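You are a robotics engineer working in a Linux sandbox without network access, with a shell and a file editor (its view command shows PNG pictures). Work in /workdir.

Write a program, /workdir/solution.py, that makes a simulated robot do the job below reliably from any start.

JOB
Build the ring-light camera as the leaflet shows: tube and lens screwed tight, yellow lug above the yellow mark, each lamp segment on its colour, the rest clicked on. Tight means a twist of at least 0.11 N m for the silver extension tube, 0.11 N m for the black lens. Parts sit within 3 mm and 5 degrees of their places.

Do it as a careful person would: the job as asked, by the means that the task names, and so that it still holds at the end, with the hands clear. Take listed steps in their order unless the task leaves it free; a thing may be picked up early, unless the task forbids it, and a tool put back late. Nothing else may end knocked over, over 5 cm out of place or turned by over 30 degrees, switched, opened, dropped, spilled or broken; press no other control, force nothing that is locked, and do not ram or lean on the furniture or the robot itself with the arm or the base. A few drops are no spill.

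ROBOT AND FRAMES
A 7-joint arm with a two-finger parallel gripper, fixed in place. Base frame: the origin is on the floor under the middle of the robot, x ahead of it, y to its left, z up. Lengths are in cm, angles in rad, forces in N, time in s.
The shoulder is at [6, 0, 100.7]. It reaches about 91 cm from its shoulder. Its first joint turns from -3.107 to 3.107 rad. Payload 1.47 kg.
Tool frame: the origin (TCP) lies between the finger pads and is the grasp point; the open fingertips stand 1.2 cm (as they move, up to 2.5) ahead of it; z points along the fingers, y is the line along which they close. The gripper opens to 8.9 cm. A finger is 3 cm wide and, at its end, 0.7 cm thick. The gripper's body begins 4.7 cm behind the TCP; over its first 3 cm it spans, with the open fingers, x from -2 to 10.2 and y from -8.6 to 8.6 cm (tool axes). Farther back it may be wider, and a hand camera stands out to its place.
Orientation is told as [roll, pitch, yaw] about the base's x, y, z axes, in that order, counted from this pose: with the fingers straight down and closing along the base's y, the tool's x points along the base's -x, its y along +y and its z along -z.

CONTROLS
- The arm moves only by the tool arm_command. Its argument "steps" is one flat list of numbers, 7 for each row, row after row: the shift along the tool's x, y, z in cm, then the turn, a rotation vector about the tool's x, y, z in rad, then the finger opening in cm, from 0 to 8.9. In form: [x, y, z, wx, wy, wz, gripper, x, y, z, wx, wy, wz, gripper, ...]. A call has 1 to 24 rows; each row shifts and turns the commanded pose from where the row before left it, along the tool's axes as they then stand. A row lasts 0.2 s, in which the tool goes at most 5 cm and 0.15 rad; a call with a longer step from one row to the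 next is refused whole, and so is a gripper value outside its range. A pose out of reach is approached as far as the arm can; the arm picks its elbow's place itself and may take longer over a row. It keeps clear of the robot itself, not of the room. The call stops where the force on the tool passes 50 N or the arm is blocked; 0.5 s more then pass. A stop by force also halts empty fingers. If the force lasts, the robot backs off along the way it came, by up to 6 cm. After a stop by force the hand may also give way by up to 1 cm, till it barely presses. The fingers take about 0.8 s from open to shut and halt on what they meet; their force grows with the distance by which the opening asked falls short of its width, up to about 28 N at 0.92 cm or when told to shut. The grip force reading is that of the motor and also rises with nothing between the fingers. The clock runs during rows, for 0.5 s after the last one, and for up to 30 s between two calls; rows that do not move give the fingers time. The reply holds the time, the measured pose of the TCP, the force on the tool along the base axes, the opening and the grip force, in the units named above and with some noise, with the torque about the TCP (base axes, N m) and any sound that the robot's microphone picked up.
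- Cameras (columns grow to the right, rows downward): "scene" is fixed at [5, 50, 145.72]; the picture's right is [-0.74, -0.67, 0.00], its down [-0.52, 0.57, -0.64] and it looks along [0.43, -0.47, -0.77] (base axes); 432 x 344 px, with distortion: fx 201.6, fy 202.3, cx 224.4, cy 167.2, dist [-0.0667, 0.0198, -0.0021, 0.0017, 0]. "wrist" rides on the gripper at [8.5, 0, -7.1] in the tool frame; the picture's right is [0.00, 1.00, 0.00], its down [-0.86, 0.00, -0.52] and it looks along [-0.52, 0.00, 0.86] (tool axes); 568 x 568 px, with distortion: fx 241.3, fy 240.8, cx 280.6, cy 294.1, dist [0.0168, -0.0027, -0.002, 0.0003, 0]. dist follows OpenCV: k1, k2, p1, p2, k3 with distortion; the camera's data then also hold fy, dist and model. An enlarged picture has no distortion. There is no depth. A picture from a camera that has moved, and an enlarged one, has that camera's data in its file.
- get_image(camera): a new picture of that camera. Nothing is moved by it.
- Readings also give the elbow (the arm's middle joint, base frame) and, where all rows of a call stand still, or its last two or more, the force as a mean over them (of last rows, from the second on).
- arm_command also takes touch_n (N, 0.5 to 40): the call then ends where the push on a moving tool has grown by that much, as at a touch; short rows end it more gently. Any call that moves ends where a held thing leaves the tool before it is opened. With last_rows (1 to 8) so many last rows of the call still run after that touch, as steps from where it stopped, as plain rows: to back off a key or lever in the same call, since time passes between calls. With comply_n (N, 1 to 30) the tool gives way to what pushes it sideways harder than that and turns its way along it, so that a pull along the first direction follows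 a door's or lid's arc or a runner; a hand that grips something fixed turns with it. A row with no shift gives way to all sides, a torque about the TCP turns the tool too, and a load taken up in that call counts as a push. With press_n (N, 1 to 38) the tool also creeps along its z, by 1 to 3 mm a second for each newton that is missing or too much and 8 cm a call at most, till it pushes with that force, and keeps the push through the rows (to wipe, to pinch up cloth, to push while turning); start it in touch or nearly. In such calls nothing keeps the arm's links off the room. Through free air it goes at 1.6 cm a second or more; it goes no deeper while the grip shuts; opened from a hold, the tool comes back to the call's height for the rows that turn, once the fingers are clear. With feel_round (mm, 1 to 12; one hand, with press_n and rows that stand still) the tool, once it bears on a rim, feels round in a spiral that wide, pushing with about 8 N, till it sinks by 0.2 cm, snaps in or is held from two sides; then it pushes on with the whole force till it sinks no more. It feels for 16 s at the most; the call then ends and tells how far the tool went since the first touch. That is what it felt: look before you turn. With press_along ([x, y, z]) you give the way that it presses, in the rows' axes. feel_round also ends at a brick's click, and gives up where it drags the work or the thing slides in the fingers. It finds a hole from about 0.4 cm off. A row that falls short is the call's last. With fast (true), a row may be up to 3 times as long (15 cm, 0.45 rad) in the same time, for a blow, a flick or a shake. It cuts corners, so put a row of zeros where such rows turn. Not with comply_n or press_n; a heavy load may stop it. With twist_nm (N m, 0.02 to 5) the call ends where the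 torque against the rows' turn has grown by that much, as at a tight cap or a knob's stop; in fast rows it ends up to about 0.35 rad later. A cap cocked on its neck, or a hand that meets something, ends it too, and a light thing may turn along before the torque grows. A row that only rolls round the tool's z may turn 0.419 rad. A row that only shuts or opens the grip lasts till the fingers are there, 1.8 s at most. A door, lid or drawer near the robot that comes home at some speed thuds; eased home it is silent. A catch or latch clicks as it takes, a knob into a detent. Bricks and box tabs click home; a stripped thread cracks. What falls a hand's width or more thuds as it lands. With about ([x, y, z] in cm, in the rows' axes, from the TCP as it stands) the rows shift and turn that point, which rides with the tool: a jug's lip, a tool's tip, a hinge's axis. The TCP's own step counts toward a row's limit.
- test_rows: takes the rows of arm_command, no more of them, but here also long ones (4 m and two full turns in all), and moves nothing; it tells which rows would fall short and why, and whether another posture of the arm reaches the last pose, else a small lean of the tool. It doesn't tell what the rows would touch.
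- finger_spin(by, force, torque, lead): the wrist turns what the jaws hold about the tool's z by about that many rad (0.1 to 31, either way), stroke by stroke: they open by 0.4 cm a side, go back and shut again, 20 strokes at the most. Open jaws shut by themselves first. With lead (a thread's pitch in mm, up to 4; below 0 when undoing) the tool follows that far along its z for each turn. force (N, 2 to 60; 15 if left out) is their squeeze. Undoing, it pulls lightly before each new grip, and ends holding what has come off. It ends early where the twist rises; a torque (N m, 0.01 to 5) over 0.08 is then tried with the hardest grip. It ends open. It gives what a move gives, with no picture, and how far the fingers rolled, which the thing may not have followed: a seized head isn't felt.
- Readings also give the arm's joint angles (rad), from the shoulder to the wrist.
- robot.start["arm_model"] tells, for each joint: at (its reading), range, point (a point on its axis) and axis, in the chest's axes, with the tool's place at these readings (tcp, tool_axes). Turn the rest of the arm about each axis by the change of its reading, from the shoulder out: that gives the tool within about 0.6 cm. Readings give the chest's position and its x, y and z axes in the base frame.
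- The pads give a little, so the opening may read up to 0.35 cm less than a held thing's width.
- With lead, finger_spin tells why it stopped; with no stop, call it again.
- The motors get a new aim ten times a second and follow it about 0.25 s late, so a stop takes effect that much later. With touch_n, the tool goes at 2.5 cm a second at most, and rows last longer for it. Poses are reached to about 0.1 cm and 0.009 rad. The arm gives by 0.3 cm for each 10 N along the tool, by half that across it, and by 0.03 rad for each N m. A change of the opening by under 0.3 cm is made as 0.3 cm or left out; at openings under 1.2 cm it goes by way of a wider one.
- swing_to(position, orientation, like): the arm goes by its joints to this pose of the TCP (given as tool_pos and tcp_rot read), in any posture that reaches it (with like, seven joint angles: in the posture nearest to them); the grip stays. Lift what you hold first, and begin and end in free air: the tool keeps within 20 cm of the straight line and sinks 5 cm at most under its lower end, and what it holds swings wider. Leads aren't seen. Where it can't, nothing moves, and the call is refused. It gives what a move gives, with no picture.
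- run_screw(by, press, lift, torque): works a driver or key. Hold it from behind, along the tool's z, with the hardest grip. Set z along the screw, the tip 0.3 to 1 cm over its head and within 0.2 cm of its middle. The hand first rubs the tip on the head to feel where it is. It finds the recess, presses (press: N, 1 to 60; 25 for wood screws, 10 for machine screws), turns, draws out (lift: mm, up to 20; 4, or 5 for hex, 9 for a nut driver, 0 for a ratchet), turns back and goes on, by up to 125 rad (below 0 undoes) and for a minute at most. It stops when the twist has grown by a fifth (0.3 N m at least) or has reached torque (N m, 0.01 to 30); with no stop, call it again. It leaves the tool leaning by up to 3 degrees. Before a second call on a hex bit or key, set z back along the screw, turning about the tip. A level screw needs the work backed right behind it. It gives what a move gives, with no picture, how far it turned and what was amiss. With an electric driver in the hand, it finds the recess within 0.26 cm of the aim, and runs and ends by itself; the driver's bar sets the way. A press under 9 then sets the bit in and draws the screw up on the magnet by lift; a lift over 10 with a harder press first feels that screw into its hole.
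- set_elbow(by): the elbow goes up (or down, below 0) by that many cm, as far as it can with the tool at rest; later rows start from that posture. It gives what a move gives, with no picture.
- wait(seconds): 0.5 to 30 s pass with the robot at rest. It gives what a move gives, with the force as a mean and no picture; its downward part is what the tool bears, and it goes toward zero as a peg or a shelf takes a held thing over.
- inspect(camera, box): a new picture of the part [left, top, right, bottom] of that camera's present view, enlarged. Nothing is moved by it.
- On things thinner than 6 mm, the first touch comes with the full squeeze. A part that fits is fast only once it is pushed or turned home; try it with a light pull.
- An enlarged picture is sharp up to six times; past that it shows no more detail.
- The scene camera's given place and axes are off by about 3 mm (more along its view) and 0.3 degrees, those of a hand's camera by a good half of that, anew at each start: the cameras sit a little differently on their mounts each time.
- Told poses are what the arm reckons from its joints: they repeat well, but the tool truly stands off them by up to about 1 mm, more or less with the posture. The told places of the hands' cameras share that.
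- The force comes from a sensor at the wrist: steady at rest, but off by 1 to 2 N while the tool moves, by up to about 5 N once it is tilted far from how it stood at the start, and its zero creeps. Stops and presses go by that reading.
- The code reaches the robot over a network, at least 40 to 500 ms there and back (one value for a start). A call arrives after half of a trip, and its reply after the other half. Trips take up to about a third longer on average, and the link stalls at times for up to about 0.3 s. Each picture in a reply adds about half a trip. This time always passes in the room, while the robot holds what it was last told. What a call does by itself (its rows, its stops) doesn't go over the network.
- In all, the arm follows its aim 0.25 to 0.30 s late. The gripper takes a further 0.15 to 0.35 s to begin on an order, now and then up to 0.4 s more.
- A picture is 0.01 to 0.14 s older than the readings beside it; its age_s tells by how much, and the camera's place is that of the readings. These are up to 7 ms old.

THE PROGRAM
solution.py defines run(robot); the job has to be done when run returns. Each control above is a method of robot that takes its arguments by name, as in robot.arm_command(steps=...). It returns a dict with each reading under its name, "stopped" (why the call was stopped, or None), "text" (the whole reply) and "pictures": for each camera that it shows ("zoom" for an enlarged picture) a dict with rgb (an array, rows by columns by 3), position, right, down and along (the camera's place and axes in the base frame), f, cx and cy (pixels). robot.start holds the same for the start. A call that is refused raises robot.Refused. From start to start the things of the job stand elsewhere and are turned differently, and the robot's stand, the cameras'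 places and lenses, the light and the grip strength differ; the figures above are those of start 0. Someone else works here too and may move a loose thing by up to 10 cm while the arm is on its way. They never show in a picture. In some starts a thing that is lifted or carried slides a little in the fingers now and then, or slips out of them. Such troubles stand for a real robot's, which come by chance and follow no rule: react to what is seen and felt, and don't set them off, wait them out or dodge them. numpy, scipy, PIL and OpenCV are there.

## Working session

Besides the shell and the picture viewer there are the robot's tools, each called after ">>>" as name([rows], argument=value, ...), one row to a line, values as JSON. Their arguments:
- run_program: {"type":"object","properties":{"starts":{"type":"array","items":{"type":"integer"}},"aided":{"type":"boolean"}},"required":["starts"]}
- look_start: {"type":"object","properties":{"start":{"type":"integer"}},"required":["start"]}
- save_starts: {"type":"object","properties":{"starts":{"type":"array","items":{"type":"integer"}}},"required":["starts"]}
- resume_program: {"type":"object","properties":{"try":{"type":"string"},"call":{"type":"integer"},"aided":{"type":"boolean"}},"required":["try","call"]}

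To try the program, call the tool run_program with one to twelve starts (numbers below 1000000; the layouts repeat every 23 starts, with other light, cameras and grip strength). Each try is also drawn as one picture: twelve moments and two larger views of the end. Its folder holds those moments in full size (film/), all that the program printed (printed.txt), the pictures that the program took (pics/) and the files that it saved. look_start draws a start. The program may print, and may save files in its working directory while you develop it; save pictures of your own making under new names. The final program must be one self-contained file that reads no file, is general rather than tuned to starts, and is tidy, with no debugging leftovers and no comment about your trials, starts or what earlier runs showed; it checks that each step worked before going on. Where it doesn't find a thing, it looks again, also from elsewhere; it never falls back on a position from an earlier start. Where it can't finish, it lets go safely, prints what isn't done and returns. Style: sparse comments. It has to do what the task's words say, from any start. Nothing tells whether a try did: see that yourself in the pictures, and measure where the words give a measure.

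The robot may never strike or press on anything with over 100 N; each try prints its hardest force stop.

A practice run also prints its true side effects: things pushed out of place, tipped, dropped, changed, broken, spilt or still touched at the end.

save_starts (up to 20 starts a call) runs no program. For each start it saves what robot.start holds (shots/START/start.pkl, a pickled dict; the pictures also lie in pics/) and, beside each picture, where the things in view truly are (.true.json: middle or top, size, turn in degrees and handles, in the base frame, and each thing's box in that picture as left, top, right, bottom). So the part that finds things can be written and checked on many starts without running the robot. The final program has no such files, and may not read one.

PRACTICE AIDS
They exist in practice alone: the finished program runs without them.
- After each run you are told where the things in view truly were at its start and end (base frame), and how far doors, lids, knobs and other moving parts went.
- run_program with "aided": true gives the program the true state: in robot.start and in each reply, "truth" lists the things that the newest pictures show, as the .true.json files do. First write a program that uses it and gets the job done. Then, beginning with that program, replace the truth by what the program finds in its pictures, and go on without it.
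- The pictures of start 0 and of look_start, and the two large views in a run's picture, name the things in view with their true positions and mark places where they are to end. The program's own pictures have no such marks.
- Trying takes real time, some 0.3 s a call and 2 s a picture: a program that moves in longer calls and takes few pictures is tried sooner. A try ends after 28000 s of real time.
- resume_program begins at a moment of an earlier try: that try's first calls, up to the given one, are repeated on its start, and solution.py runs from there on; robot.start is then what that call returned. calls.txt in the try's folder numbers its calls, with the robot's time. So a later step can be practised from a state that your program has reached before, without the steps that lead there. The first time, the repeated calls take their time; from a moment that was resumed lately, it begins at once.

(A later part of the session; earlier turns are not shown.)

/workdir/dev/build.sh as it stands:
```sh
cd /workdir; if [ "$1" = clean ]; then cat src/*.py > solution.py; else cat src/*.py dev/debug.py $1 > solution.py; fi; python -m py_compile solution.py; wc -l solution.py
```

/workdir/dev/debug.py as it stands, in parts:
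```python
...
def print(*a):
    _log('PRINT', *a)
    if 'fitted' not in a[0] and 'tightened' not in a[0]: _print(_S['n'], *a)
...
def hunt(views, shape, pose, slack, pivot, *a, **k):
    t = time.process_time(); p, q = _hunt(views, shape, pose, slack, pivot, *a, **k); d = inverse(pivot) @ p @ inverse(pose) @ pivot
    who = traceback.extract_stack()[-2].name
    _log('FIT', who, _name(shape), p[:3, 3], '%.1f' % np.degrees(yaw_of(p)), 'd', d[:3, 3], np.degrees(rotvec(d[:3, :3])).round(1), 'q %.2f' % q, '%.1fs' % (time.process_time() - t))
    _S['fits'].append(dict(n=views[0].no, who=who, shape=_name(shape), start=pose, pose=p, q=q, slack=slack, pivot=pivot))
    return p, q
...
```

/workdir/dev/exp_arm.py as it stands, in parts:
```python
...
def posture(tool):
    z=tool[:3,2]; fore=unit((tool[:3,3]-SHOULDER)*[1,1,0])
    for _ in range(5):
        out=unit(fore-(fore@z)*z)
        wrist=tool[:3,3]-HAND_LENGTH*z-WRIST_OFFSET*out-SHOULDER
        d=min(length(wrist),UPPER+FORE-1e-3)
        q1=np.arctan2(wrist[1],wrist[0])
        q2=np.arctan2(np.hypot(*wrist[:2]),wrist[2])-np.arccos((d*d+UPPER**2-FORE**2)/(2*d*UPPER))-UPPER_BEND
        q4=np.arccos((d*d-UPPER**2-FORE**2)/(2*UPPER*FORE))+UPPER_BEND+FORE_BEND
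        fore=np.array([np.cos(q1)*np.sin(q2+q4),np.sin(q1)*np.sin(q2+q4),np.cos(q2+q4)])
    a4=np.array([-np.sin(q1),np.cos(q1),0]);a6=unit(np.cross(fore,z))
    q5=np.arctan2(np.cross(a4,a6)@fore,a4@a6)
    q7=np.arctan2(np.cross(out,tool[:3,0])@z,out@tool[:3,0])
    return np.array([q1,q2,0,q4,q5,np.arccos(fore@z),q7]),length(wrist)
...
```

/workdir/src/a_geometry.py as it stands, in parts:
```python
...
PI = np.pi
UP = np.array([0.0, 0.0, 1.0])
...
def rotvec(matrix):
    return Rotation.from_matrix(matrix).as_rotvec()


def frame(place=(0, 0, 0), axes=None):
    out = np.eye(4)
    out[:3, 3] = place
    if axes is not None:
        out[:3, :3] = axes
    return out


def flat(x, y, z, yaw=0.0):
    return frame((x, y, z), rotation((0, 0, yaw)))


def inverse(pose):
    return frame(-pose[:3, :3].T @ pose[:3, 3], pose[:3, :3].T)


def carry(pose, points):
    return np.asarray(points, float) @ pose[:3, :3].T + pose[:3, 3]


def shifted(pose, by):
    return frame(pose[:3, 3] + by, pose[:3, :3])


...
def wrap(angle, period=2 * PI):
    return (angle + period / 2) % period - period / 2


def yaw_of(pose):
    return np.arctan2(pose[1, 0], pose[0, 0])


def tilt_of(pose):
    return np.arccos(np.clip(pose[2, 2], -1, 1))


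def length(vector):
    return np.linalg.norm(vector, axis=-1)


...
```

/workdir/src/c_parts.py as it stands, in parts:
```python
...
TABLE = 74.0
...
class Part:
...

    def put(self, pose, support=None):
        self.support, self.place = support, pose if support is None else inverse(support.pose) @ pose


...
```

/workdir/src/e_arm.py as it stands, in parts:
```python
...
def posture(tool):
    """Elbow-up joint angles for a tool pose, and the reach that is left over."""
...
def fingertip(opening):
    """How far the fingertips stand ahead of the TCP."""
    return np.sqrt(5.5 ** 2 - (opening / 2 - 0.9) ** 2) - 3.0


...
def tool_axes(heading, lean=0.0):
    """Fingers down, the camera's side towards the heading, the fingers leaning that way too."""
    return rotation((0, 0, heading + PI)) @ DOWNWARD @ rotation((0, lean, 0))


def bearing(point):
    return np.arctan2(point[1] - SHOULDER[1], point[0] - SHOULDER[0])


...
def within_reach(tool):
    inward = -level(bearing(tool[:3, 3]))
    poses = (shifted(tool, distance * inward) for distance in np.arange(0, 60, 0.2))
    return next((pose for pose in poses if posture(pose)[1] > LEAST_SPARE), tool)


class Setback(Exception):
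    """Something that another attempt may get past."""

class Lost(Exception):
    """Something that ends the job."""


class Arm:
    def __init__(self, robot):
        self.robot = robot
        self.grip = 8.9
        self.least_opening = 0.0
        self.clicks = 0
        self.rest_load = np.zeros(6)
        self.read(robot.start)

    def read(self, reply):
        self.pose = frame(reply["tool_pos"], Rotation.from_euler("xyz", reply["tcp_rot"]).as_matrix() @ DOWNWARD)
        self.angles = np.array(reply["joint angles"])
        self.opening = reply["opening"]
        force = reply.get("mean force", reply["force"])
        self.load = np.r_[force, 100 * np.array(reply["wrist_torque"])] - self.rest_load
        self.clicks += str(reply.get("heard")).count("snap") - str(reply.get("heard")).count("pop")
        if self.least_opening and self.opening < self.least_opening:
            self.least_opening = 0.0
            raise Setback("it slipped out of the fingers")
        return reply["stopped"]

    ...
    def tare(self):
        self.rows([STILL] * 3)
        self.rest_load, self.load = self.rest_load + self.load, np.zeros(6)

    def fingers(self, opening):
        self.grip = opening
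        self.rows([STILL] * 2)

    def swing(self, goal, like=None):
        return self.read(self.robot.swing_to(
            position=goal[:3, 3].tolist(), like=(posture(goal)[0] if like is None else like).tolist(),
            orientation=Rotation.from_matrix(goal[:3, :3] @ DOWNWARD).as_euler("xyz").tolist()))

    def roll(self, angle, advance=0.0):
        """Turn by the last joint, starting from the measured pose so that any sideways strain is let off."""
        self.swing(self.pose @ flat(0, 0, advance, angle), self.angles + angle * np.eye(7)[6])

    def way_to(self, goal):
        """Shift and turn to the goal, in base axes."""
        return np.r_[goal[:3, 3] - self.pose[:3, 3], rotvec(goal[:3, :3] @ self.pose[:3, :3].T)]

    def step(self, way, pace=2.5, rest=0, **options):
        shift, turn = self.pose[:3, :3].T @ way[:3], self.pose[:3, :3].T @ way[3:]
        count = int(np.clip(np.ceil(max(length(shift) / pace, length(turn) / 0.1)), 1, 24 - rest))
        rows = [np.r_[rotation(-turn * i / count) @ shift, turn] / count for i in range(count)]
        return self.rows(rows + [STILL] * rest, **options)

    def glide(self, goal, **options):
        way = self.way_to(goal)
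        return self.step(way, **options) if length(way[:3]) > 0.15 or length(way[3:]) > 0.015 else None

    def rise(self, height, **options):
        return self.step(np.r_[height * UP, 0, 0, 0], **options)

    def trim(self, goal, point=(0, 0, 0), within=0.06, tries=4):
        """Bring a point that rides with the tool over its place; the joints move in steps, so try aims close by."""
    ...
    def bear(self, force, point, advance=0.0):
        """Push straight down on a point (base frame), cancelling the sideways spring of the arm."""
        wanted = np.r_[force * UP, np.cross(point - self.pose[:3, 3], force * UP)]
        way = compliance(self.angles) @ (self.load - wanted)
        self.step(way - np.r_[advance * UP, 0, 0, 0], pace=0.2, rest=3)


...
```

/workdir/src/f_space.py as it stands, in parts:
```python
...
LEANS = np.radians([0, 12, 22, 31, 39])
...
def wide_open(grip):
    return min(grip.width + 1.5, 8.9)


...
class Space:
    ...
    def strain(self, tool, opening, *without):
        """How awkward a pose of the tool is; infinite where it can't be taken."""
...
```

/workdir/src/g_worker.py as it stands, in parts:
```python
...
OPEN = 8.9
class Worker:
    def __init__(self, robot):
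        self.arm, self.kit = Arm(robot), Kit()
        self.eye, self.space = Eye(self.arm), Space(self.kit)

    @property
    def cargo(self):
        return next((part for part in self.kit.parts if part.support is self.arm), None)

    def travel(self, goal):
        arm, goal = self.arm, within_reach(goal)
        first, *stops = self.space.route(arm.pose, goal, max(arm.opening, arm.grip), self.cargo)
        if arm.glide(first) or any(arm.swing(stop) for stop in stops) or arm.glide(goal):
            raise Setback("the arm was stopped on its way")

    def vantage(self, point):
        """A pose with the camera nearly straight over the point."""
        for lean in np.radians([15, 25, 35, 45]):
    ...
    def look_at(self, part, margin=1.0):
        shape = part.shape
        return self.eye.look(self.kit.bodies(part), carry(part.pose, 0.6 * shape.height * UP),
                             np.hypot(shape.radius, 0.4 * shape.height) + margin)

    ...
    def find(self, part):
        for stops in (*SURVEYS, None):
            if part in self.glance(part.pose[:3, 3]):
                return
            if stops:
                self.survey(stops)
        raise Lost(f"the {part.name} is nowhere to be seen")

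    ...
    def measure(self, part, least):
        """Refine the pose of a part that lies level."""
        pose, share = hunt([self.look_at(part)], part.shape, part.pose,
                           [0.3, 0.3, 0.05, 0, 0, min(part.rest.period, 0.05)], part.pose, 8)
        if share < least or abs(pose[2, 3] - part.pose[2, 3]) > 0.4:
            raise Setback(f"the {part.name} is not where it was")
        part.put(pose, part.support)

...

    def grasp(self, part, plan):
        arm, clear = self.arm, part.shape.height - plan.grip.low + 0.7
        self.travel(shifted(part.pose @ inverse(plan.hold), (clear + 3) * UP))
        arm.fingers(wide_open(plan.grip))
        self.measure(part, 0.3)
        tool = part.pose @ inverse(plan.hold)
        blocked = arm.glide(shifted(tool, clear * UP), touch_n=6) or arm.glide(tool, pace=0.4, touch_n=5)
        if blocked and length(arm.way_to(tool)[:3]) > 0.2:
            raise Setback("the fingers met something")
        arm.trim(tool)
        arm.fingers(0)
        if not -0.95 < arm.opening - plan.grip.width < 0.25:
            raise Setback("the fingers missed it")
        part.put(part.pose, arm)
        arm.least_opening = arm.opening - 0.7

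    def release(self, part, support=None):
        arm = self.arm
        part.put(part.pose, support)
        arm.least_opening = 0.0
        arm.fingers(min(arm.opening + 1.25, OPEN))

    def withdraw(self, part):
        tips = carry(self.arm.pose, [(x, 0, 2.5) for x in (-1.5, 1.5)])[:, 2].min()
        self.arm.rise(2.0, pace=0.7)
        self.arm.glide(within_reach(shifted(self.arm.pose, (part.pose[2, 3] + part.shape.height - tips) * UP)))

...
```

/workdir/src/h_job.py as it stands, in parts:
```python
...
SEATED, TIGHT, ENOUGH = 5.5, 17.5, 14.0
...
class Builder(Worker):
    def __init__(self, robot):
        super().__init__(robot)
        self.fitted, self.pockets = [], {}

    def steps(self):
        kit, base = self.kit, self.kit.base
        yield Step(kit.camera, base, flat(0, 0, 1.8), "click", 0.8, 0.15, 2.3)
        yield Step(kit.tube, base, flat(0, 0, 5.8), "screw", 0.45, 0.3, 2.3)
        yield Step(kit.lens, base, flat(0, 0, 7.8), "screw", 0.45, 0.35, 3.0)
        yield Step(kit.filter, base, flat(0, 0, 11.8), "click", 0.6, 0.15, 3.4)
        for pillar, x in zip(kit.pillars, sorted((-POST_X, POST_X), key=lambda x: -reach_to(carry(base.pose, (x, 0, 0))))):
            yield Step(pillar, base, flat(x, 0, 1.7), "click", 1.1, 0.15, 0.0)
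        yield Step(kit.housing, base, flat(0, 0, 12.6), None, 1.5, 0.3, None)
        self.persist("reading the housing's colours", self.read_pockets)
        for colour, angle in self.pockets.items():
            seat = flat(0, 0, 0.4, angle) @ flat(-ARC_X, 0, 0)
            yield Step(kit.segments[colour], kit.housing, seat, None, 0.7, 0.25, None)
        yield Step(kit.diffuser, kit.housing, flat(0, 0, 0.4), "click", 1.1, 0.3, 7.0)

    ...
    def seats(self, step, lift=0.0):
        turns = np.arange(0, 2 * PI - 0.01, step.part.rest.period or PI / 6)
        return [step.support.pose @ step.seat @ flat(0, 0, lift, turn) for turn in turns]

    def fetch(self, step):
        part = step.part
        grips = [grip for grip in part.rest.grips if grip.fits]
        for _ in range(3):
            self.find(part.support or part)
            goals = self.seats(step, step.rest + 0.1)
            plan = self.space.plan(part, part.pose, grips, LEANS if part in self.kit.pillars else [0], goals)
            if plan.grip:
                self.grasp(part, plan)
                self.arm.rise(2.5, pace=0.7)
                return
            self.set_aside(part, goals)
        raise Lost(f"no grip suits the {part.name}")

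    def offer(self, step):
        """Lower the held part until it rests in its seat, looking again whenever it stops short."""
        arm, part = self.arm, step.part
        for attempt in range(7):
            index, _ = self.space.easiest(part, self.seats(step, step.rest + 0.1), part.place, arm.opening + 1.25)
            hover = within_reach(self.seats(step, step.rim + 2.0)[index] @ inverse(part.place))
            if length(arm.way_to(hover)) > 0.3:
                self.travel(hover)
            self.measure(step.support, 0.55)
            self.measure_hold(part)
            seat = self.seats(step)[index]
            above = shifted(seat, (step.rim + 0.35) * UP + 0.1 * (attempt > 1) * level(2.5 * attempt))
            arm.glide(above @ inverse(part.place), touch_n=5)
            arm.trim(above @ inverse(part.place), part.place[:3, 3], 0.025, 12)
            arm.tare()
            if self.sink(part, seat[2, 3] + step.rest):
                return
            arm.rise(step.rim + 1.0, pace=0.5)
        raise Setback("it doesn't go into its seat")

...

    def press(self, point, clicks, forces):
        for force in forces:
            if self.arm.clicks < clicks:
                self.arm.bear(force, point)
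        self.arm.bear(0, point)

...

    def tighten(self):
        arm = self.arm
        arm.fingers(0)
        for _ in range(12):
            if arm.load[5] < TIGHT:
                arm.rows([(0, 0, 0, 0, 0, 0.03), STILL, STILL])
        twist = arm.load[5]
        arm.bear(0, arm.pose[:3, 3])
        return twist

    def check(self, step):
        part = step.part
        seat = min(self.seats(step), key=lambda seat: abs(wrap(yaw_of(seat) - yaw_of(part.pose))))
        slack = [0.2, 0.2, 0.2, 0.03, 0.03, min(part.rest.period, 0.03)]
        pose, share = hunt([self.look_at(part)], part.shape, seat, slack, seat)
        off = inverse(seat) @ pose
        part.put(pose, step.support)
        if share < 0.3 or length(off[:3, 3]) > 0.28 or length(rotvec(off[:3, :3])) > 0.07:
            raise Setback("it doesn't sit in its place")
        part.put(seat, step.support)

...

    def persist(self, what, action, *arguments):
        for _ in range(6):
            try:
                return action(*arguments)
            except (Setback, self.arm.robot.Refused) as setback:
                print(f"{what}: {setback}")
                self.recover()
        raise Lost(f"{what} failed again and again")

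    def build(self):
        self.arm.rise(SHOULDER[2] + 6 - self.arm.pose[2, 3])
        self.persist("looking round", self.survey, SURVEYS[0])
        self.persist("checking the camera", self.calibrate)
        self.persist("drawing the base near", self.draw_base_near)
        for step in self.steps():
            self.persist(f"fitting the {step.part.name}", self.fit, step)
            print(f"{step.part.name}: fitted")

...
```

```bash
cd /workdir && python - <<'E'
p='src/e_arm.py'; s=open(p).read()
s=s[:s.index('    def roll(self')]+'''    def roll(self, tcp, angle):
        """Turn the upright tool by the last joint; rows would share the turn out and make the TCP wander."""
        self.swing(frame(tcp, tool_axes(yaw_of(self.pose) - angle)), self.angles + angle * np.eye(7)[6])

'''+s[s.index('    def way_to(self'):]
s=s.replace('''class Lost(Exception):''','''class Misfit(Setback):
    """A part has to be taken up and placed anew."""


class Lost(Exception):''')
s=s.replace("        self.clicks = 0\n","        self.snaps = self.pops = 0\n")
s=s.replace('''        self.clicks += str(reply.get("heard")).count("snap") - str(reply.get("heard")).count("pop")
''','''        self.snaps += str(reply.get("heard")).count("snap")
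        self.pops += str(reply.get("heard")).count("pop")
''')
open(p,'w').write(s)

p='src/g_worker.py'; s=open(p).read()
s=s[:s.index('    def grasp(self')]+'''    def grasp(self, part, plan):
        arm, clear = self.arm, part.shape.height - plan.grip.low + 0.7
        self.travel(shifted(part.pose @ inverse(plan.hold), (clear + 3) * UP))
        arm.fingers(wide_open(plan.grip))
        self.measure(part, 0.3)
        tool = part.pose @ inverse(plan.hold)
        arm.glide(shifted(tool, clear * UP), touch_n=6)
        self.close_on(tool, plan.grip.width)
        part.put(part.pose, arm)
        arm.least_opening = arm.opening - 0.7

    def close_on(self, tool, width):
        arm = self.arm
        if arm.glide(tool, pace=0.4, touch_n=5) and length(arm.way_to(tool)[:3]) > 0.2:
            raise Setback("the fingers met something")
        arm.trim(tool)
        arm.fingers(0)
        if not -0.95 < arm.opening - width < 0.25:
            raise Setback("the fingers missed it")

'''+s[s.index('    def release(self'):]
open(p,'w').write(s)

p='src/c_parts.py'; s=open(p).read()
s=s.replace('''    def put(self, pose, support=None):''','''    @property
    def footing(self):
        return self.support.footing if self.support else self

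    def put(self, pose, support=None):''')
open(p,'w').write(s)

p='src/h_job.py'; s=open(p).read()
s=s.replace("        self.fitted, self.pockets = [], {}\n","        self.fitted, self.pockets, self.dropped, self.pops_mended = [], {}, None, 0\n")
s=s.replace("self.find(part.support or part)","self.find(part.footing)")
s=s.replace('"screw", 0.45, 0.3, 2.3)','"screw", 0.45, 0.42, None)').replace('"screw", 0.45, 0.35, 3.0)','"screw", 0.45, 0.42, None)')
s=s[:s.index('    def press(self')]+'''    def lacks_click(self, step):
        return self.arm.snaps - self.arm.pops < sum(each.fastening == "click" for each in [*self.fitted, step])

    def press(self, step, point, forces):
        for force in forces:
            if self.lacks_click(step):
                self.arm.bear(force, point)
        self.arm.bear(0, point)

    def push_top(self, step, pushed, turn):
        """Press on a part's top with the fingertips."""
        arm, part = self.arm, pushed.part
        top = carry(self.seats(pushed)[0], part.shape.height * UP)
        axes = [tool_axes(yaw_of(arm.pose) + yaw, lean) for yaw in np.arange(12) * PI / 6 for lean in LEANS[:3]]
        tools = [frame(top - fingertip(pushed.push) * each[:, 2], each) for each in axes]
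        tool = min(tools, key=lambda tool: self.space.strain(shifted(tool, 0.3 * UP), pushed.push, part)
                   + 0.5 * abs(abs(posture(tool)[0][6] - arm.angles[6]) - turn))
        if length(arm.way_to(tool) * [1, 1, 0, 1, 1, 1]) > 0.5:
            self.travel(shifted(tool, 2.5 * UP))
        arm.fingers(pushed.push)
        arm.glide(shifted(tool, UP))
        arm.tare()
        arm.rise(-1.4, pace=0.15, touch_n=2.5)
        self.press(step, top, (8, 15, 21, 26, 30, 34))
        arm.rise(2.2)

    def push_sides(self, step, part):
        """Press a part down by its sides, from a slant if need be, past what is screwed on it."""
        plan = self.space.plan(part, part.pose, part.rest.grips, np.radians([0, 44, 50, 56]))
        if plan.grip is None:
            raise Lost(f"the {part.name} has come loose and the hand can't get at it")
        tool = part.pose @ inverse(plan.hold)
        self.travel(shifted(tool, 11 * UP))
        self.arm.fingers(wide_open(plan.grip))
        self.arm.tare()
        self.close_on(tool, plan.grip.width)
        self.arm.rise(0.3, pace=0.1, touch_n=6)
        self.arm.rise(-0.6, pace=0.1, touch_n=3)
        self.press(step, part.pose[:3, 3], (8, 15, 21, 25, 25))
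        self.arm.fingers(wide_open(plan.grip))
        self.arm.rise(11, pace=1)

    def secure(self, step):
        """Press until each click fit has been heard to snap, and again where one has popped."""
        for turn in (0, 0, 1):
            if self.lacks_click(step) and step.fastening == "click":
                self.push_top(step, step, turn)
            for earlier in reversed(self.fitted):
                if self.lacks_click(step) and self.arm.pops > self.pops_mended:
                    if earlier.part in self.kit.pillars:
                        self.push_top(step, earlier, turn)
                    elif earlier.part is self.kit.camera and len(self.fitted) < 4:
                        self.push_sides(step, earlier.part)
        if self.lacks_click(step):
            raise (Setback if self.arm.pops > self.pops_mended else Misfit)("no click was heard")
        self.pops_mended = self.arm.pops

    def screw(self, step):
        """Turn it down in strokes with a light grip that gives way to side forces, then tighten it."""
        arm, grip = self.arm, step.part.rest.grips[0]
        tcp = carry(self.seats(step)[0], (grip.low + fingertip(grip.width) + 0.3) * UP)
        if length(arm.pose[:3, 3] - tcp) > 1.5:
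            self.travel(frame(tcp + 5 * UP, tool_axes(bearing(tcp))))
            arm.fingers(wide_open(grip))
            arm.rise(-5, pace=0.4, touch_n=5)
        for _ in range(7):
            arm.roll(tcp, -2.6 - arm.angles[6])
            arm.tare()
            arm.fingers(grip.width + 0.1)
            arm.fingers(grip.width - 0.4)
            if abs(arm.opening - grip.width) > 0.25:
                raise Misfit("it is not on its thread")
            while arm.angles[6] < 2.0 and arm.load[5] < SEATED:
                tcp += 0.025 * (arm.load[:3] - UP)
                arm.roll(tcp, 0.4)
            twist = self.tighten() if arm.load[5] >= SEATED else 0.0
            arm.fingers(grip.width + 1.0)
            if twist - arm.load[5] > ENOUGH:
                print(f"{step.part.name}: tightened to {(twist - arm.load[5]) / 100:.2f} N m")
                return self.withdraw(step.part)
        raise Misfit("the thread doesn't take")

'''+s[s.index('    def tighten(self'):s.index('    def check(self')]+'''    def sight(self, step):
        """Where the part lies near its seat, how far off that is, and how much of its outline says so."""
        part = step.part
        seat = min(self.seats(step), key=lambda seat: abs(wrap(yaw_of(seat) - yaw_of(part.pose))))
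        part.put(seat, step.support)
        slack = [0.2, 0.2, 0.2, 0.03, 0.03, min(part.rest.period, 0.03)]
        pose, share = hunt([self.look_at(part)], part.shape, seat, slack, seat)
        return pose, inverse(seat) @ pose, share

    def check(self, step):
        for turn in (1.2, -1.2, None):
            pose, off, share = self.sight(step)
            if share > 0.45 and length(off[:3, 3]) < 0.28 and length(rotvec(off[:3, :3])) < 0.07:
                return
            if turn:
                top = carry(step.part.pose, step.part.shape.height * UP)
                self.travel(frame(top + 6 * UP, tool_axes(bearing(top) + turn)))
                self.measure(step.support, 0.5)
        step.part.put(pose, step.support)
        raise (Setback if step.fastening else Misfit)("it doesn't sit in its place")

    def place(self, step):
        part = step.part
        if self.dropped is part:
            fallen = part.pose
            self.travel(self.vantage(self.seats(step)[0][:3, 3]))
            pose, off, share = self.sight(step)
            self.dropped = None
            if share > 0.6 and length(off[:2, 3]) < 0.2 and off[2, 3] < step.rest + 0.15 and tilt_of(off) < 0.04:
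                return
            part.put(*((pose, step.support) if share > 0.6 else (fallen,)))
        if self.cargo is not part:
            self.fetch(step)
        self.offer(step)
        if part in self.kit.pillars:
            self.press(step, part.pose[:3, 3], (8, 15, 21, 25))
        self.release(part, step.support)
        if step.fastening != "screw":
            self.withdraw(part)

    def fit(self, step, done):
        try:
            for stage in [self.place, *[self.screw] * (step.fastening == "screw"), self.secure, self.check][len(done):]:
                done.append(stage(step))
        except Misfit:
            done.clear()
            raise
        self.fitted.append(step)

    def recover(self):
        arm, part = self.arm, self.cargo
        if part and not arm.least_opening:
            part.put(flat(*part.pose[:2, 3], TABLE, yaw_of(part.pose)))
            self.dropped = part
        if not self.cargo:
            arm.fingers(min(arm.opening + 1.25, OPEN))
        arm.glide(within_reach(shifted(arm.pose, 4 * UP)), pace=0.7)

'''+s[s.index('    def persist(self'):]
s=s.replace('self.fit, step)','self.fit, step, [])').replace("for _ in range(6):\n            try:","for _ in range(5):\n            try:").replace("for attempt in range(7):","for attempt in range(5):")
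open(p,'w').write(s)
E
cat > dev/x2.py <<'E'
_persist = Builder.persist
_recover = Builder.recover
def _rc(self):
    _S['rec'] = _S.get('rec', 0) + 1
    if _S['rec'] == 5: raise Lost('dev limit')
    _recover(self)
Builder.recover = _rc
E
sh dev/build.sh dev/x2.py; cat dev/mock.py | head -80
```

```text
1416 solution.py
from t4 import *
class Robot:
    class Refused(Exception):pass
    def __init__(s,st):
        s.start=st;s.T=frame(st['tool_pos'],Rotation.from_euler('xyz',st['tcp_rot']).as_matrix()@DOWNWARD);s.op=8.9;s.n=0;s.t=0;s.tw=0;s.q=posture(s.T)[0]
    def rep(s,stop=None):
        s.n+=1;s.q,sp=posture(s.T)
        if sp<.2: print('   !spare',round(sp,2),[f.name for f in __import__('traceback').extract_stack()[-7:-3]])
        return {'tool_pos':s.T[:3,3].tolist(),'tcp_rot':Rotation.from_matrix(s.T[:3,:3]@DOWNWARD).as_euler('xyz'),'joint angles':s.q,'opening':s.op,'force':[0,0,0],'wrist_torque':[0,0,0],'stopped':stop}
    def arm_command(s,steps,touch_n=None,twist_nm=None):
        R=np.reshape(steps,(-1,7));assert len(R)<=24
        for r in R:
            assert length(r[:3])<=5 and (length(r[3:6])<=.15 or length(r[3:5])<.002 and abs(r[5])<=.419),r
            s.T=nudged(s.T,r[:6])
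        s.t+=.2*len(R)+.7
        if r[6]>0:s.op=r[6];s.shut=False
        elif not s.shut:s.op=max(s.op-1.8,0);s.shut=True
        if touch_n==2.5:s.T=shifted(s.T,.45*UP)
        if twist_nm:
            s.tw+=1
            if s.tw%7==0:return s.rep('tw')
        return s.rep()
    def swing_to(s,position,orientation,like):
        s.T=frame(position,Rotation.from_euler('xyz',orientation).as_matrix()@DOWNWARD);s.t+=3;s.top=max(s.top,position[2])
        if abs(like[6])>3 or abs(like[4])>2:print('   !q',like)
        return s.rep()
class M(Builder):
    def survey(s,stops):
        for p in s.kit.on_bench():p.put(true_pose(s.L,p.name))
        if len(s.L)>1: s.space.chart(Overhead([mk(l) for l in s.L[:4]],*BENCH))
        else:
            lf=([t for t in s.L[0]['things'] if t['name']=='leaflet']+[dict(centre=[300,0],yaw=0)])[0];g=s.space.grid
            c=Box(-21,21,-9.6,40).gap(carry(inverse(flat(*lf['centre'][:2],74,np.radians(lf['yaw']))),g))<0
            s.space.clutter=signed_distance(c);s.space.mat=~c&s.space.covered(s.kit.bodies(),7)
        sp=s.space;im=np.stack([sp.covered(s.kit.bodies(),0)*255,sp.mat*120,(sp.clutter>0)*200],-1).astype(np.uint8);s.im=im
    def glance(s,p):s.travel(s.vantage(p));return s.kit.parts
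    def calibrate(s):pass
    def measure(s,*a):pass
    def measure_hold(s,*a):pass
    def check(s,st):st.part.put(min(s.seats(st),key=lambda seat:abs(wrap(yaw_of(seat)-yaw_of(st.part.pose)))),st.support)
    def read_pockets(s):s.pockets=dict(zip(s.kit.segments,POCKETS))
    def press(s,p,c,f):s.arm.clicks=c
    def tighten(s,a):return 22
    def grasp(s,part,plan):
        s.out.append(f'{part.name[:3]}:{plan.cost:.1f}'+(f'L{np.degrees(PI-tilt_of(plan.hold)):.0f}' if tilt_of(plan.hold)<3.1 else ''));Builder.grasp(s,part,plan);s.arm.robot.top=0
    def release(s,part,support=None):
        s.out[-1]+=f'/{s.arm.robot.top-74:.0f}'+('*' if support is None else '')
        if support is None:
            for p in (carry(part.pose,part.shape.skin)[:,:2]-s.space.grid[0,0,:2])/CELL:s.im[int(p[1]),int(p[0])]=255
        Builder.release(s,part,support)
rp=print
if __name__=='__main__':
  for k in map(int,sys.argv[1:]):
    st=pickle.load(open(f'shots/{k}/start.pkl','rb'));f=glob.glob(f'runs/02[23]_start{k+23}/log.pkl')
    if f:L=pickle.load(open(f[0],'rb'))
    else:
        th={}
        for c in('scene','wrist'):
            for t in json.load(open(f'shots/{k}/pics/000_{c}.true.json'))['things']:th[(t['name'],tuple(t['centre']))]=t
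        L=[dict(things=list(th.values()))]
    r=Robot(st);r.top=0;b=M(r);b.L=L;b.out=[];t=time.time()
    import common;common.print=lambda *a:None if 'fitted' in a[0] or 'tightened' in a[0] else rp(*a)
    try:b.build();b.stand_clear()
    except Lost as e:rp('  LOST',e)
    except IndexError:rp(k,'no truth');continue
    rp(k,*b.out,f'{time.time()-t:.0f}s',flush=True);cv2.imwrite(f'/tmp/c{k}.png',b.im)
```

>>> run_program(starts=[60,61,62,63,64,65,66,67,68,69,70,71])

```text
start 60: the program ran to its end; ended at 951 s after 603 calls; force stops 0; side effects: none; picture: runs/034_start60/film.png
truly, at the start (base frame, cm): camera base middle [51.3, 31.9, 75.4], turned 134.0 degrees; ring housing middle [71.1, 17.4, 74.6], turned -72.0 degrees; white lamp segment middle [36.8, 16.7, 74.5], turned 63.0 degrees; blue lamp segment middle [54.4, -2.4, 74.5], turned -78.0 degrees; red lamp segment middle [44.5, 5.3, 74.5], turned 57.0 degrees; green lamp segment middle [67.4, -10.6, 74.5], turned -48.0 degrees; blue camera middle [41.7, 56.8, 76.2], turned 32.0 degrees; silver extension tube middle [43.9, 23.2, 75.2], turned -10.0 degrees; black lens middle [13.1, 46.5, 76.3], turned 27.0 degrees; brass-rimmed filter middle [23.8, 34.6, 74.6], turned 105.0 degrees; pillar middle [36.8, 44.6, 80.9], turned -45.0 degrees; pillar middle [40.4, 41.1, 80.9], turned -45.0 degrees; white diffuser ring middle [23.8, 52.4, 74.8], turned 142.0 degrees
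truly, at the end (base frame, cm): camera base middle [51.3, 31.9, 75.4], turned 134.0 degrees; ring housing middle [51.3, 31.9, 87.2], turned 134.0 degrees; blue camera middle [51.3, 31.9, 78.0], turned -136.0 degrees; brass-rimmed filter middle [51.3, 31.9, 86.4], turned 90.0 degrees; pillar middle [45.9, 37.5, 81.9], turned -106.0 degrees; pillar middle [56.8, 26.3, 81.9], turned -165.0 degrees; white diffuser ring middle [51.3, 31.9, 87.8], turned 36.0 degrees
600 The ring-light camera is built.
calls 603 t 950.5

start 61: the program ran to its end; ended at 390 s after 236 calls; force stops 0; side effects: none; picture: runs/034_start61/film.png
truly, at the start (base frame, cm): camera base middle [40.5, 22.9, 75.4], turned 40.0 degrees; ring housing middle [72.1, 15.5, 74.6], turned -78.0 degrees; white lamp segment middle [60.4, 26.7, 74.5], turned 170.0 degrees; blue lamp segment middle [27.8, 40.5, 74.5], turned -107.0 degrees; red lamp segment middle [52.4, -0.4, 74.5], turned -68.0 degrees; green lamp segment middle [74.3, -6.7, 74.5], turned 124.0 degrees; blue camera middle [41.0, 53.9, 76.2], turned -20.0 degrees; silver extension tube middle [55.2, 43.5, 75.2], turned 28.0 degrees; black lens middle [18.2, 36.3, 76.3], turned -134.0 degrees; brass-rimmed filter middle [18.2, 48.1, 74.6], turned 178.0 degrees; pillar middle [36.8, 44.6, 80.9], turned -45.0 degrees; pillar middle [40.4, 41.1, 80.9], turned -45.0 degrees; white diffuser ring middle [27.3, 62.1, 74.8], turned -63.0 degrees
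truly, at the end (base frame, cm): camera base middle [40.5, 22.9, 75.4], turned 40.0 degrees; ring housing middle [72.1, 15.5, 74.6], turned -78.0 degrees; white lamp segment middle [60.4, 26.7, 74.5], turned 170.0 degrees; blue lamp segment middle [27.8, 40.5, 74.5], turned -107.0 degrees; red lamp segment middle [52.4, -0.4, 74.5], turned -68.0 degrees; green lamp segment middle [74.3, -6.7, 74.5], turned 124.0 degrees; blue camera middle [40.5, 22.9, 78.0], turned -50.0 degrees; silver extension tube middle [40.5, 22.9, 81.0], turned 104.0 degrees; black lens middle [9.8, 40.6, 76.6], turned -139.0 degrees; brass-rimmed filter middle [18.2, 48.1, 74.6], turned 178.0 degrees; pillar middle [36.8, 44.6, 80.9], turned -45.0 degrees; pillar middle [40.4, 41.1, 80.9], turned -45.0 degrees; white diffuser ring middle [27.3, 62.1, 74.8], turned -63.0 degrees
182 fitting the lens: the fingers missed it
233 Not finished: the lens is nowhere to be seen.
calls 236 t 390.0

start 62: the program ran to its end; ended at 1122 s after 606 calls; force stops 0; side effects: none; picture: runs/034_start62/film.png
truly, at the start (base frame, cm): camera base middle [58.4, 13.8, 75.4], turned 150.0 degrees; ring housing middle [82.9, 3.3, 74.6], turned -52.0 degrees; white lamp segment middle [45.7, 9.9, 74.5], turned 44.0 degrees; blue lamp segment middle [74.4, 17.3, 74.5], turned -98.0 degrees; red lamp segment middle [81.5, -14.8, 74.5], turned 54.0 degrees; green lamp segment middle [66.1, -12.9, 74.5], turned -128.0 degrees; blue camera middle [19.6, 30.7, 76.2], turned 159.0 degrees; silver extension tube middle [27.7, 40.7, 75.2], turned 121.0 degrees; black lens middle [59.8, 35.9, 76.3], turned -136.0 degrees; brass-rimmed filter middle [14.6, 39.2, 74.6], turned 120.0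 degrees; pillar middle [47.4, 34.0, 80.9], turned -45.0 degrees; pillar middle [51.0, 30.5, 80.9], turned -45.0 degrees; white diffuser ring middle [34.4, 50.6, 74.8], turned -63.0 degrees
truly, at the end (base frame, cm): camera base middle [58.4, 13.8, 75.4], turned 150.0 degrees; ring housing middle [82.9, 3.3, 74.6], turned -52.0 degrees; white lamp segment middle [45.7, 9.9, 74.5], turned 44.0 degrees; blue lamp segment middle [74.4, 17.3, 74.5], turned -98.0 degrees; red lamp segment middle [81.5, -14.8, 74.5], turned 54.0 degrees; green lamp segment middle [66.1, -12.9, 74.5], turned -128.0 degrees; blue camera middle [58.4, 13.8, 78.0], turned 60.0 degrees; silver extension tube middle [58.4, 13.8, 81.0], turned 89.0 degrees; black lens middle [58.4, 13.8, 84.1], turned 169.0 degrees; brass-rimmed filter middle [58.4, 13.8, 86.4], turned 59.0 degrees; pillar middle [47.4, 34.0, 80.9], turned -45.0 degrees; pillar middle [71.6, 8.3, 75.8], turned 125.0 degrees; white diffuser ring middle [34.4, 50.6, 74.8], turned -63.0 degrees
423 fitting the first pillar: no click was heard
467 fitting the first pillar: no click was heard
512 fitting the first pillar: no click was heard
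556 fitting the first pillar: no click was heard
602 fitting the first pillar: no click was heard
602 Not finished: dev limit.
calls 606 t 1122.2

start 63: the program ran to its end; ended at 953 s after 669 calls; force stops 0; side effects: none; picture: runs/034_start63/film.png
truly, at the start (base frame, cm): camera base middle [67.4, 29.1, 75.4], turned 129.0 degrees; ring housing middle [85.9, 10.8, 74.6], turned -31.0 degrees; white lamp segment middle [84.1, -10.3, 74.5], turned -138.0 degrees; blue lamp segment middle [63.8, -6.6, 74.5], turned -175.0 degrees; red lamp segment middle [53.8, 19.4, 74.5], turned -45.0 degrees; green lamp segment middle [68.6, 3.7, 74.5], turned 119.0 degrees; blue camera middle [52.7, 26.7, 76.2], turned -74.0 degrees; silver extension tube middle [35.8, 19.7, 75.2], turned -163.0 degrees; black lens middle [40.7, 27.9, 76.3], turned -13.0 degrees; brass-rimmed filter middle [45.4, 12.0, 74.6], turned -89.0 degrees; pillar middle [47.4, 41.1, 80.9], turned -45.0 degrees; pillar middle [51.0, 37.6, 80.9], turned -45.0 degrees; white diffuser ring middle [33.0, 47.6, 74.8], turned -168.0 degrees
truly, at the end (base frame, cm): camera base middle [64.4, 27.9, 75.4], turned 128.0 degrees; ring housing middle [64.5, 27.9, 87.2], turned 128.0 degrees; blue camera middle [64.4, 27.9, 78.0], turned -52.0 degrees; brass-rimmed filter middle [64.4, 27.9, 86.4], turned -81.0 degrees; pillar middle [59.6, 34.0, 81.9], turned -112.0 degrees; pillar middle [69.3, 21.8, 81.9], turned -52.0 degrees; white diffuser ring middle [64.5, 27.9, 87.8], turned 110.0 degrees
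666 The ring-light camera is built.
calls 669 t 953.1

start 64: the program ran to its end; ended at 1212 s after 814 calls; force stops 0; side effects: none; picture: runs/034_start64/film.png
truly, at the start (base frame, cm): camera base middle [71.1, 18.9, 75.4], turned -34.0 degrees; ring housing middle [88.2, -3.6, 74.6], turned -67.0 degrees; white lamp segment middle [65.5, -7.1, 74.5], turned 33.0 degrees; blue lamp segment middle [52.9, 17.2, 74.5], turned 131.0 degrees; red lamp segment middle [79.1, -15.9, 74.5], turned -155.0 degrees; green lamp segment middle [63.5, 7.9, 74.5], turned 83.0 degrees; blue camera middle [63.1, 39.5, 76.2], turned -152.0 degrees; silver extension tube middle [61.9, 49.3, 75.2], turned 143.0 degrees; black lens middle [42.2, 40.5, 76.3], turned -130.0 degrees; brass-rimmed filter middle [32.8, 48.8, 74.6], turned 106.0 degrees; pillar middle [51.0, 37.6, 80.9], turned -45.0 degrees; pillar middle [54.5, 34.0, 80.9], turned -45.0 degrees; white diffuser ring middle [40.5, 26.5, 74.8], turned -127.0 degrees
truly, at the end (base frame, cm): camera base middle [66.2, 21.4, 75.4], turned -35.0 degrees; ring housing middle [66.2, 21.4, 87.2], turned -35.0 degrees; blue camera middle [66.2, 21.4, 78.0], turned 145.0 degrees; brass-rimmed filter middle [66.2, 21.4, 86.4], turned 71.0 degrees; pillar middle [59.9, 25.9, 81.9], turned -95.0 degrees; pillar middle [72.6, 16.9, 81.9], turned -37.0 degrees; white diffuser ring middle [66.2, 21.4, 87.8], turned 166.0 degrees
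735 fitting the green lamp segment: it doesn't go into its seat
811 The ring-light camera is built.
calls 814 t 1212.1

start 65: the program ran to its end; ended at 968 s after 663 calls; force stops 0; side effects: none; picture: runs/034_start65/film.png
truly, at the start (base frame, cm): camera base middle [70.2, -15.0, 75.4], turned -99.0 degrees; ring housing middle [71.3, -40.6, 74.6], turned -87.0 degrees; white lamp segment middle [59.2, -34.4, 74.5], turned 172.0 degrees; blue lamp segment middle [50.7, -21.4, 74.5], turned 90.0 degrees; red lamp segment middle [48.0, -34.3, 74.5], turned -132.0 degrees; green lamp segment middle [58.8, -44.6, 74.5], turned 87.0 degrees; blue camera middle [47.8, -3.9, 76.2], turned -56.0 degrees; silver extension tube middle [56.9, -1.2, 75.2], turned -58.0 degrees; black lens middle [68.7, 29.9, 76.3], turned 96.0 degrees; brass-rimmed filter middle [62.6, 20.3, 74.6], turned 76.0 degrees; pillar middle [67.6, 5.5, 80.9], turned -90.0 degrees; pillar middle [67.6, 0.5, 80.9], turned -90.0 degrees; white diffuser ring middle [87.9, 10.2, 74.8], turned -162.0 degrees
truly, at the end (base frame, cm): camera base middle [68.7, -14.9, 75.4], turned -98.0 degrees; ring housing middle [68.7, -15.0, 87.2], turned -98.0 degrees; blue camera middle [68.7, -14.9, 78.0], turned -98.0 degrees; black lens middle [68.7, -14.9, 84.1], turned 60.0 degrees; brass-rimmed filter middle [68.7, -14.9, 86.4], turned 37.0 degrees; pillar middle [69.8, -7.2, 81.9], turned -39.0 degrees; pillar middle [67.6, -22.7, 81.9], turned 142.0 degrees; white diffuser ring middle [68.7, -15.0, 87.8], turned -107.0 degrees
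660 The ring-light camera is built.
calls 663 t 967.6

start 66: the program ran to its end; ended at 850 s after 595 calls; force stops 0; side effects: none; picture: runs/034_start66/film.png
truly, at the start (base frame, cm): camera base middle [58.7, 22.5, 75.4], turned -139.0 degrees; ring housing middle [91.0, 1.3, 74.6], turned -151.0 degrees; white lamp segment middle [73.8, 8.8, 74.5], turned -175.0 degrees; blue lamp segment middle [74.9, 18.3, 74.5], turned 48.0 degrees; red lamp segment middle [59.2, -6.5, 74.5], turned 121.0 degrees; green lamp segment middle [71.4, -10.6, 74.5], turned -57.0 degrees; blue camera middle [58.6, 5.8, 76.2], turned -13.0 degrees; silver extension tube middle [38.9, 26.8, 75.2], turned 117.0 degrees; black lens middle [31.6, 29.8, 76.3], turned 76.0 degrees; brass-rimmed filter middle [47.7, 47.2, 74.6], turned 80.0 degrees; pillar middle [47.4, 34.0, 80.9], turned -45.0 degrees; pillar middle [51.0, 30.5, 80.9], turned -45.0 degrees; white diffuser ring middle [27.2, 41.3, 74.8], turned 135.0 degrees
truly, at the end (base frame, cm): camera base middle [58.7, 22.5, 75.4], turned -139.0 degrees; ring housing middle [58.7, 22.4, 87.2], turned -139.0 degrees; white lamp segment middle [58.4, 18.5, 87.5], turned -94.0 degrees; blue lamp segment middle [62.6, 22.3, 87.5], turned -3.0 degrees; red lamp segment middle [58.6, 26.4, 87.8], turned 92.0 degrees; green lamp segment middle [71.4, -10.6, 74.5], turned -57.0 degrees; blue camera middle [58.7, 22.5, 78.0], turned 41.0 degrees; brass-rimmed filter middle [58.7, 22.5, 86.4], turned 31.0 degrees; pillar middle [52.9, 17.4, 81.9], turned -90.0 degrees; pillar middle [64.6, 27.7, 81.9], turned -139.0 degrees; white diffuser ring middle [27.2, 41.3, 74.8], turned 135.0 degrees
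44 fitting the camera: it slipped out of the fingers
539 fitting the red lamp segment: it doesn't sit in its place
592 Not finished: the base is nowhere to be seen.
calls 595 t 849.5

start 67: the program ran to its end; ended at 835 s after 588 calls; force stops 0; side effects: none; picture: runs/034_start67/film.png
truly, at the start (base frame, cm): camera base middle [52.6, 0.8, 75.4], turned -89.0 degrees; ring housing middle [54.8, -27.0, 74.6], turned -84.0 degrees; white lamp segment middle [30.9, -1.8, 74.5], turned 97.0 degrees; blue lamp segment middle [49.4, -43.3, 74.5], turned -5.0 degrees; red lamp segment middle [37.5, -16.2, 74.5], turned 53.0 degrees; green lamp segment middle [41.5, -34.2, 74.5], turned -145.0 degrees; blue camera middle [62.2, 18.7, 76.2], turned -77.0 degrees; silver extension tube middle [39.4, 0.2, 75.2], turned 121.0 degrees; black lens middle [35.9, 13.2, 76.3], turned 105.0 degrees; brass-rimmed filter middle [35.1, 44.4, 74.6], turned 172.0 degrees; pillar middle [52.6, 20.5, 80.9], turned -90.0 degrees; pillar middle [52.6, 15.5, 80.9], turned -90.0 degrees; white diffuser ring middle [56.7, 35.2, 74.8], turned -127.0 degrees
truly, at the end (base frame, cm): camera base middle [52.6, 0.8, 75.4], turned -89.0 degrees; ring housing middle [52.5, 0.7, 87.2], turned -89.0 degrees; blue camera middle [52.6, 0.8, 78.0], turned -89.0 degrees; silver extension tube middle [52.6, 0.8, 81.0], turned 127.0 degrees; black lens middle [52.6, 0.8, 84.1], turned 79.0 degrees; brass-rimmed filter middle [52.6, 0.8, 86.4], turned 113.0 degrees; pillar middle [52.6, -7.0, 81.9], turned -180.0 degrees; pillar middle [52.5, 8.6, 81.9], turned -89.0 degrees; white diffuser ring middle [52.5, 0.7, 87.8], turned -96.0 degrees; leaflet middle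 [77.9, -5.5, 87.3], turned -94.0 degrees
585 The ring-light camera is built.
calls 588 t 834.9

start 68: the program ran to its end; ended at 620 s after 409 calls; force stops 0; side effects: none; picture: runs/034_start68/film.png
truly, at the start (base frame, cm): camera base middle [63.9, 39.6, 75.4], turned -46.0 degrees; ring housing middle [89.4, 16.7, 74.6], turned -137.0 degrees; white lamp segment middle [57.5, 4.2, 74.5], turned -130.0 degrees; blue lamp segment middle [51.9, 34.0, 74.5], turned 22.0 degrees; red lamp segment middle [75.3, 1.6, 74.5], turned 135.0 degrees; green lamp segment middle [68.4, 16.4, 74.5], turned 55.0 degrees; blue camera middle [54.9, 53.9, 76.2], turned -69.0 degrees; silver extension tube middle [58.7, 29.5, 75.2], turned -19.0 degrees; black lens middle [41.0, 41.8, 76.3], turned -4.0 degrees; brass-rimmed filter middle [31.8, 38.1, 74.6], turned 131.0 degrees; pillar middle [43.9, 51.7, 80.9], turned -45.0 degrees; pillar middle [47.4, 48.2, 80.9], turned -45.0 degrees; white diffuser ring middle [32.4, 61.7, 74.8], turned -105.0 degrees
truly, at the end (base frame, cm): camera base middle [58.7, 36.8, 75.4], turned -46.0 degrees; ring housing middle [89.4, 16.7, 74.6], turned -137.0 degrees; white lamp segment middle [57.5, 4.2, 74.5], turned -130.0 degrees; blue lamp segment middle [49.5, 29.5, 74.5], turned 22.0 degrees; red lamp segment middle [75.3, 1.6, 74.5], turned 135.0 degrees; green lamp segment middle [68.4, 16.4, 74.5], turned 55.0 degrees; blue camera middle [58.7, 36.7, 78.0], turned -136.0 degrees; silver extension tube middle [58.7, 36.7, 81.0], turned -28.0 degrees; black lens middle [58.7, 36.7, 84.1], turned 44.0 degrees; brass-rimmed filter middle [31.8, 38.1, 74.6], turned 131.0 degrees; pillar middle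 [43.9, 51.7, 80.9], turned -45.0 degrees; pillar middle [47.4, 48.2, 80.9], turned -45.0 degrees; white diffuser ring middle [32.4, 61.7, 74.8], turned -105.0 degrees
373 fitting the lens: the fingers met something
381 fitting the lens: the fingers met something
389 fitting the lens: the fingers met something
397 fitting the lens: the fingers met something
405 fitting the lens: the fingers met something
405 Not finished: dev limit.
calls 409 t 619.7

start 69: the program ran to its end; ended at 861 s after 641 calls; force stops 0; side effects: none; picture: runs/034_start69/film.png
truly, at the start (base frame, cm): camera base middle [56.8, 19.3, 75.4], turned -35.0 degrees; ring housing middle [80.1, 7.4, 74.6], turned -48.0 degrees; white lamp segment middle [46.9, 10.8, 74.5], turned -107.0 degrees; blue lamp segment middle [63.9, -4.2, 74.5], turned -7.0 degrees; red lamp segment middle [80.0, -11.5, 74.5], turned -140.0 degrees; green lamp segment middle [73.9, -2.3, 74.5], turned 41.0 degrees; blue camera middle [29.5, 33.2, 76.2], turned 69.0 degrees; silver extension tube middle [24.4, 50.7, 75.2], turned 24.0 degrees; black lens middle [37.8, 29.9, 76.3], turned 2.0 degrees; brass-rimmed filter middle [31.6, 25.7, 74.6], turned -41.0 degrees; pillar middle [43.9, 37.6, 80.9], turned -45.0 degrees; pillar middle [47.4, 34.0, 80.9], turned -45.0 degrees; white diffuser ring middle [52.4, 52.9, 74.8], turned 88.0 degrees
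truly, at the end (base frame, cm): camera base middle [56.8, 19.3, 75.4], turned -35.0 degrees; ring housing middle [56.8, 19.3, 87.2], turned -35.0 degrees; blue camera middle [56.8, 19.3, 78.0], turned 54.0 degrees; black lens middle [56.8, 19.3, 84.1], turned 28.0 degrees; brass-rimmed filter middle [56.8, 19.3, 86.4], turned -76.0 degrees; pillar middle [50.4, 23.7, 81.9], turned -95.0 degrees; pillar middle [63.2, 14.8, 81.9], turned -35.0 degrees; white diffuser ring middle [56.8, 19.3, 87.8], turned 81.0 degrees
588 fitting the diffuser: it slipped out of the fingers
638 The ring-light camera is built.
calls 641 t 860.5

start 70: the program ran to its end; ended at 416 s after 229 calls; force stops 0; side effects: none; picture: runs/034_start70/film.png
truly, at the start (base frame, cm): camera base middle [26.2, 32.1, 75.4], turned -148.0 degrees; ring housing middle [83.7, 7.0, 74.6], turned 163.0 degrees; white lamp segment middle [52.9, -5.4, 74.5], turned 147.0 degrees; blue lamp segment middle [46.1, 17.9, 74.5], turned -134.0 degrees; red lamp segment middle [43.2, 9.3, 74.5], turned -137.0 degrees; green lamp segment middle [62.7, 0.7, 74.5], turned 56.0 degrees; blue camera middle [56.5, 20.8, 76.2], turned -88.0 degrees; silver extension tube middle [50.0, 11.2, 75.2], turned 97.0 degrees; black lens middle [17.2, 42.2, 76.3], turned -41.0 degrees; brass-rimmed filter middle [37.1, 17.1, 74.6], turned -154.0 degrees; pillar middle [43.9, 37.6, 80.9], turned -45.0 degrees; pillar middle [47.4, 34.0, 80.9], turned -45.0 degrees; white diffuser ring middle [34.9, 55.3, 74.8], turned -49.0 degrees
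truly, at the end (base frame, cm): camera base middle [26.2, 32.1, 75.4], turned -148.0 degrees; ring housing middle [83.7, 7.0, 74.6], turned 163.0 degrees; white lamp segment middle [52.9, -5.4, 74.5], turned 147.0 degrees; blue lamp segment middle [46.1, 17.9, 74.5], turned -134.0 degrees; red lamp segment middle [43.2, 9.3, 74.5], turned -137.0 degrees; green lamp segment middle [62.7, 0.7, 74.5], turned 56.0 degrees; blue camera middle [26.2, 32.1, 78.0], turned -59.0 degrees; silver extension tube middle [26.2, 32.1, 81.0], turned -165.0 degrees; black lens middle [14.3, 49.1, 76.6], turned -38.0 degrees; brass-rimmed filter middle [37.1, 17.1, 74.6], turned -154.0 degrees; pillar middle [43.9, 37.6, 80.9], turned -45.0 degrees; pillar middle [47.4, 34.0, 80.9], turned -45.0 degrees; white diffuser ring middle [34.9, 55.3, 74.8], turned -49.0 degrees
173 fitting the lens: the fingers missed it
199 fitting the lens: the lens is not where it was
208 fitting the lens: the lens is not where it was
217 fitting the lens: the lens is not where it was
226 fitting the lens: the lens is not where it was
226 Not finished: dev limit.
calls 229 t 416.1

start 71: the program ran to its end; ended at 924 s after 642 calls; force stops 0; side effects: none; picture: runs/034_start71/film.png
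truly, at the start (base frame, cm): camera base middle [57.1, 35.8, 75.4], turned 38.0 degrees; ring housing middle [80.8, 14.5, 74.6], turned -43.0 degrees; white lamp segment middle [44.7, 23.0, 74.5], turned 37.0 degrees; blue lamp segment middle [58.8, 12.2, 74.5], turned 71.0 degrees; red lamp segment middle [70.0, 30.8, 74.5], turned 175.0 degrees; green lamp segment middle [69.3, 3.0, 74.5], turned 153.0 degrees; blue camera middle [20.8, 52.8, 76.2], turned 78.0 degrees; silver extension tube middle [39.0, 37.7, 75.2], turned 1.0 degrees; black lens middle [27.0, 74.1, 76.3], turned 23.0 degrees; brass-rimmed filter middle [54.6, 53.5, 74.6], turned 111.0 degrees; pillar middle [43.9, 51.7, 80.9], turned -45.0 degrees; pillar middle [47.4, 48.2, 80.9], turned -45.0 degrees; white diffuser ring middle [34.0, 59.9, 74.8], turned -24.0 degrees
truly, at the end (base frame, cm): camera base middle [57.1, 35.8, 75.4], turned 38.0 degrees; ring housing middle [57.1, 35.8, 87.2], turned 38.0 degrees; blue camera middle [57.1, 35.8, 78.0], turned 38.0 degrees; silver extension tube middle [57.1, 35.8, 81.0], turned 14.0 degrees; black lens middle [57.1, 35.8, 84.1], turned -21.0 degrees; brass-rimmed filter middle [57.1, 35.8, 86.4], turned 29.0 degrees; pillar middle [51.0, 31.0, 81.9], turned -52.0 degrees; pillar middle [63.2, 40.6, 81.9], turned -112.0 degrees; white diffuser ring middle [57.1, 35.8, 87.8], turned -106.0 degrees
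639 The ring-light camera is built.
calls 642 t 924.4
```

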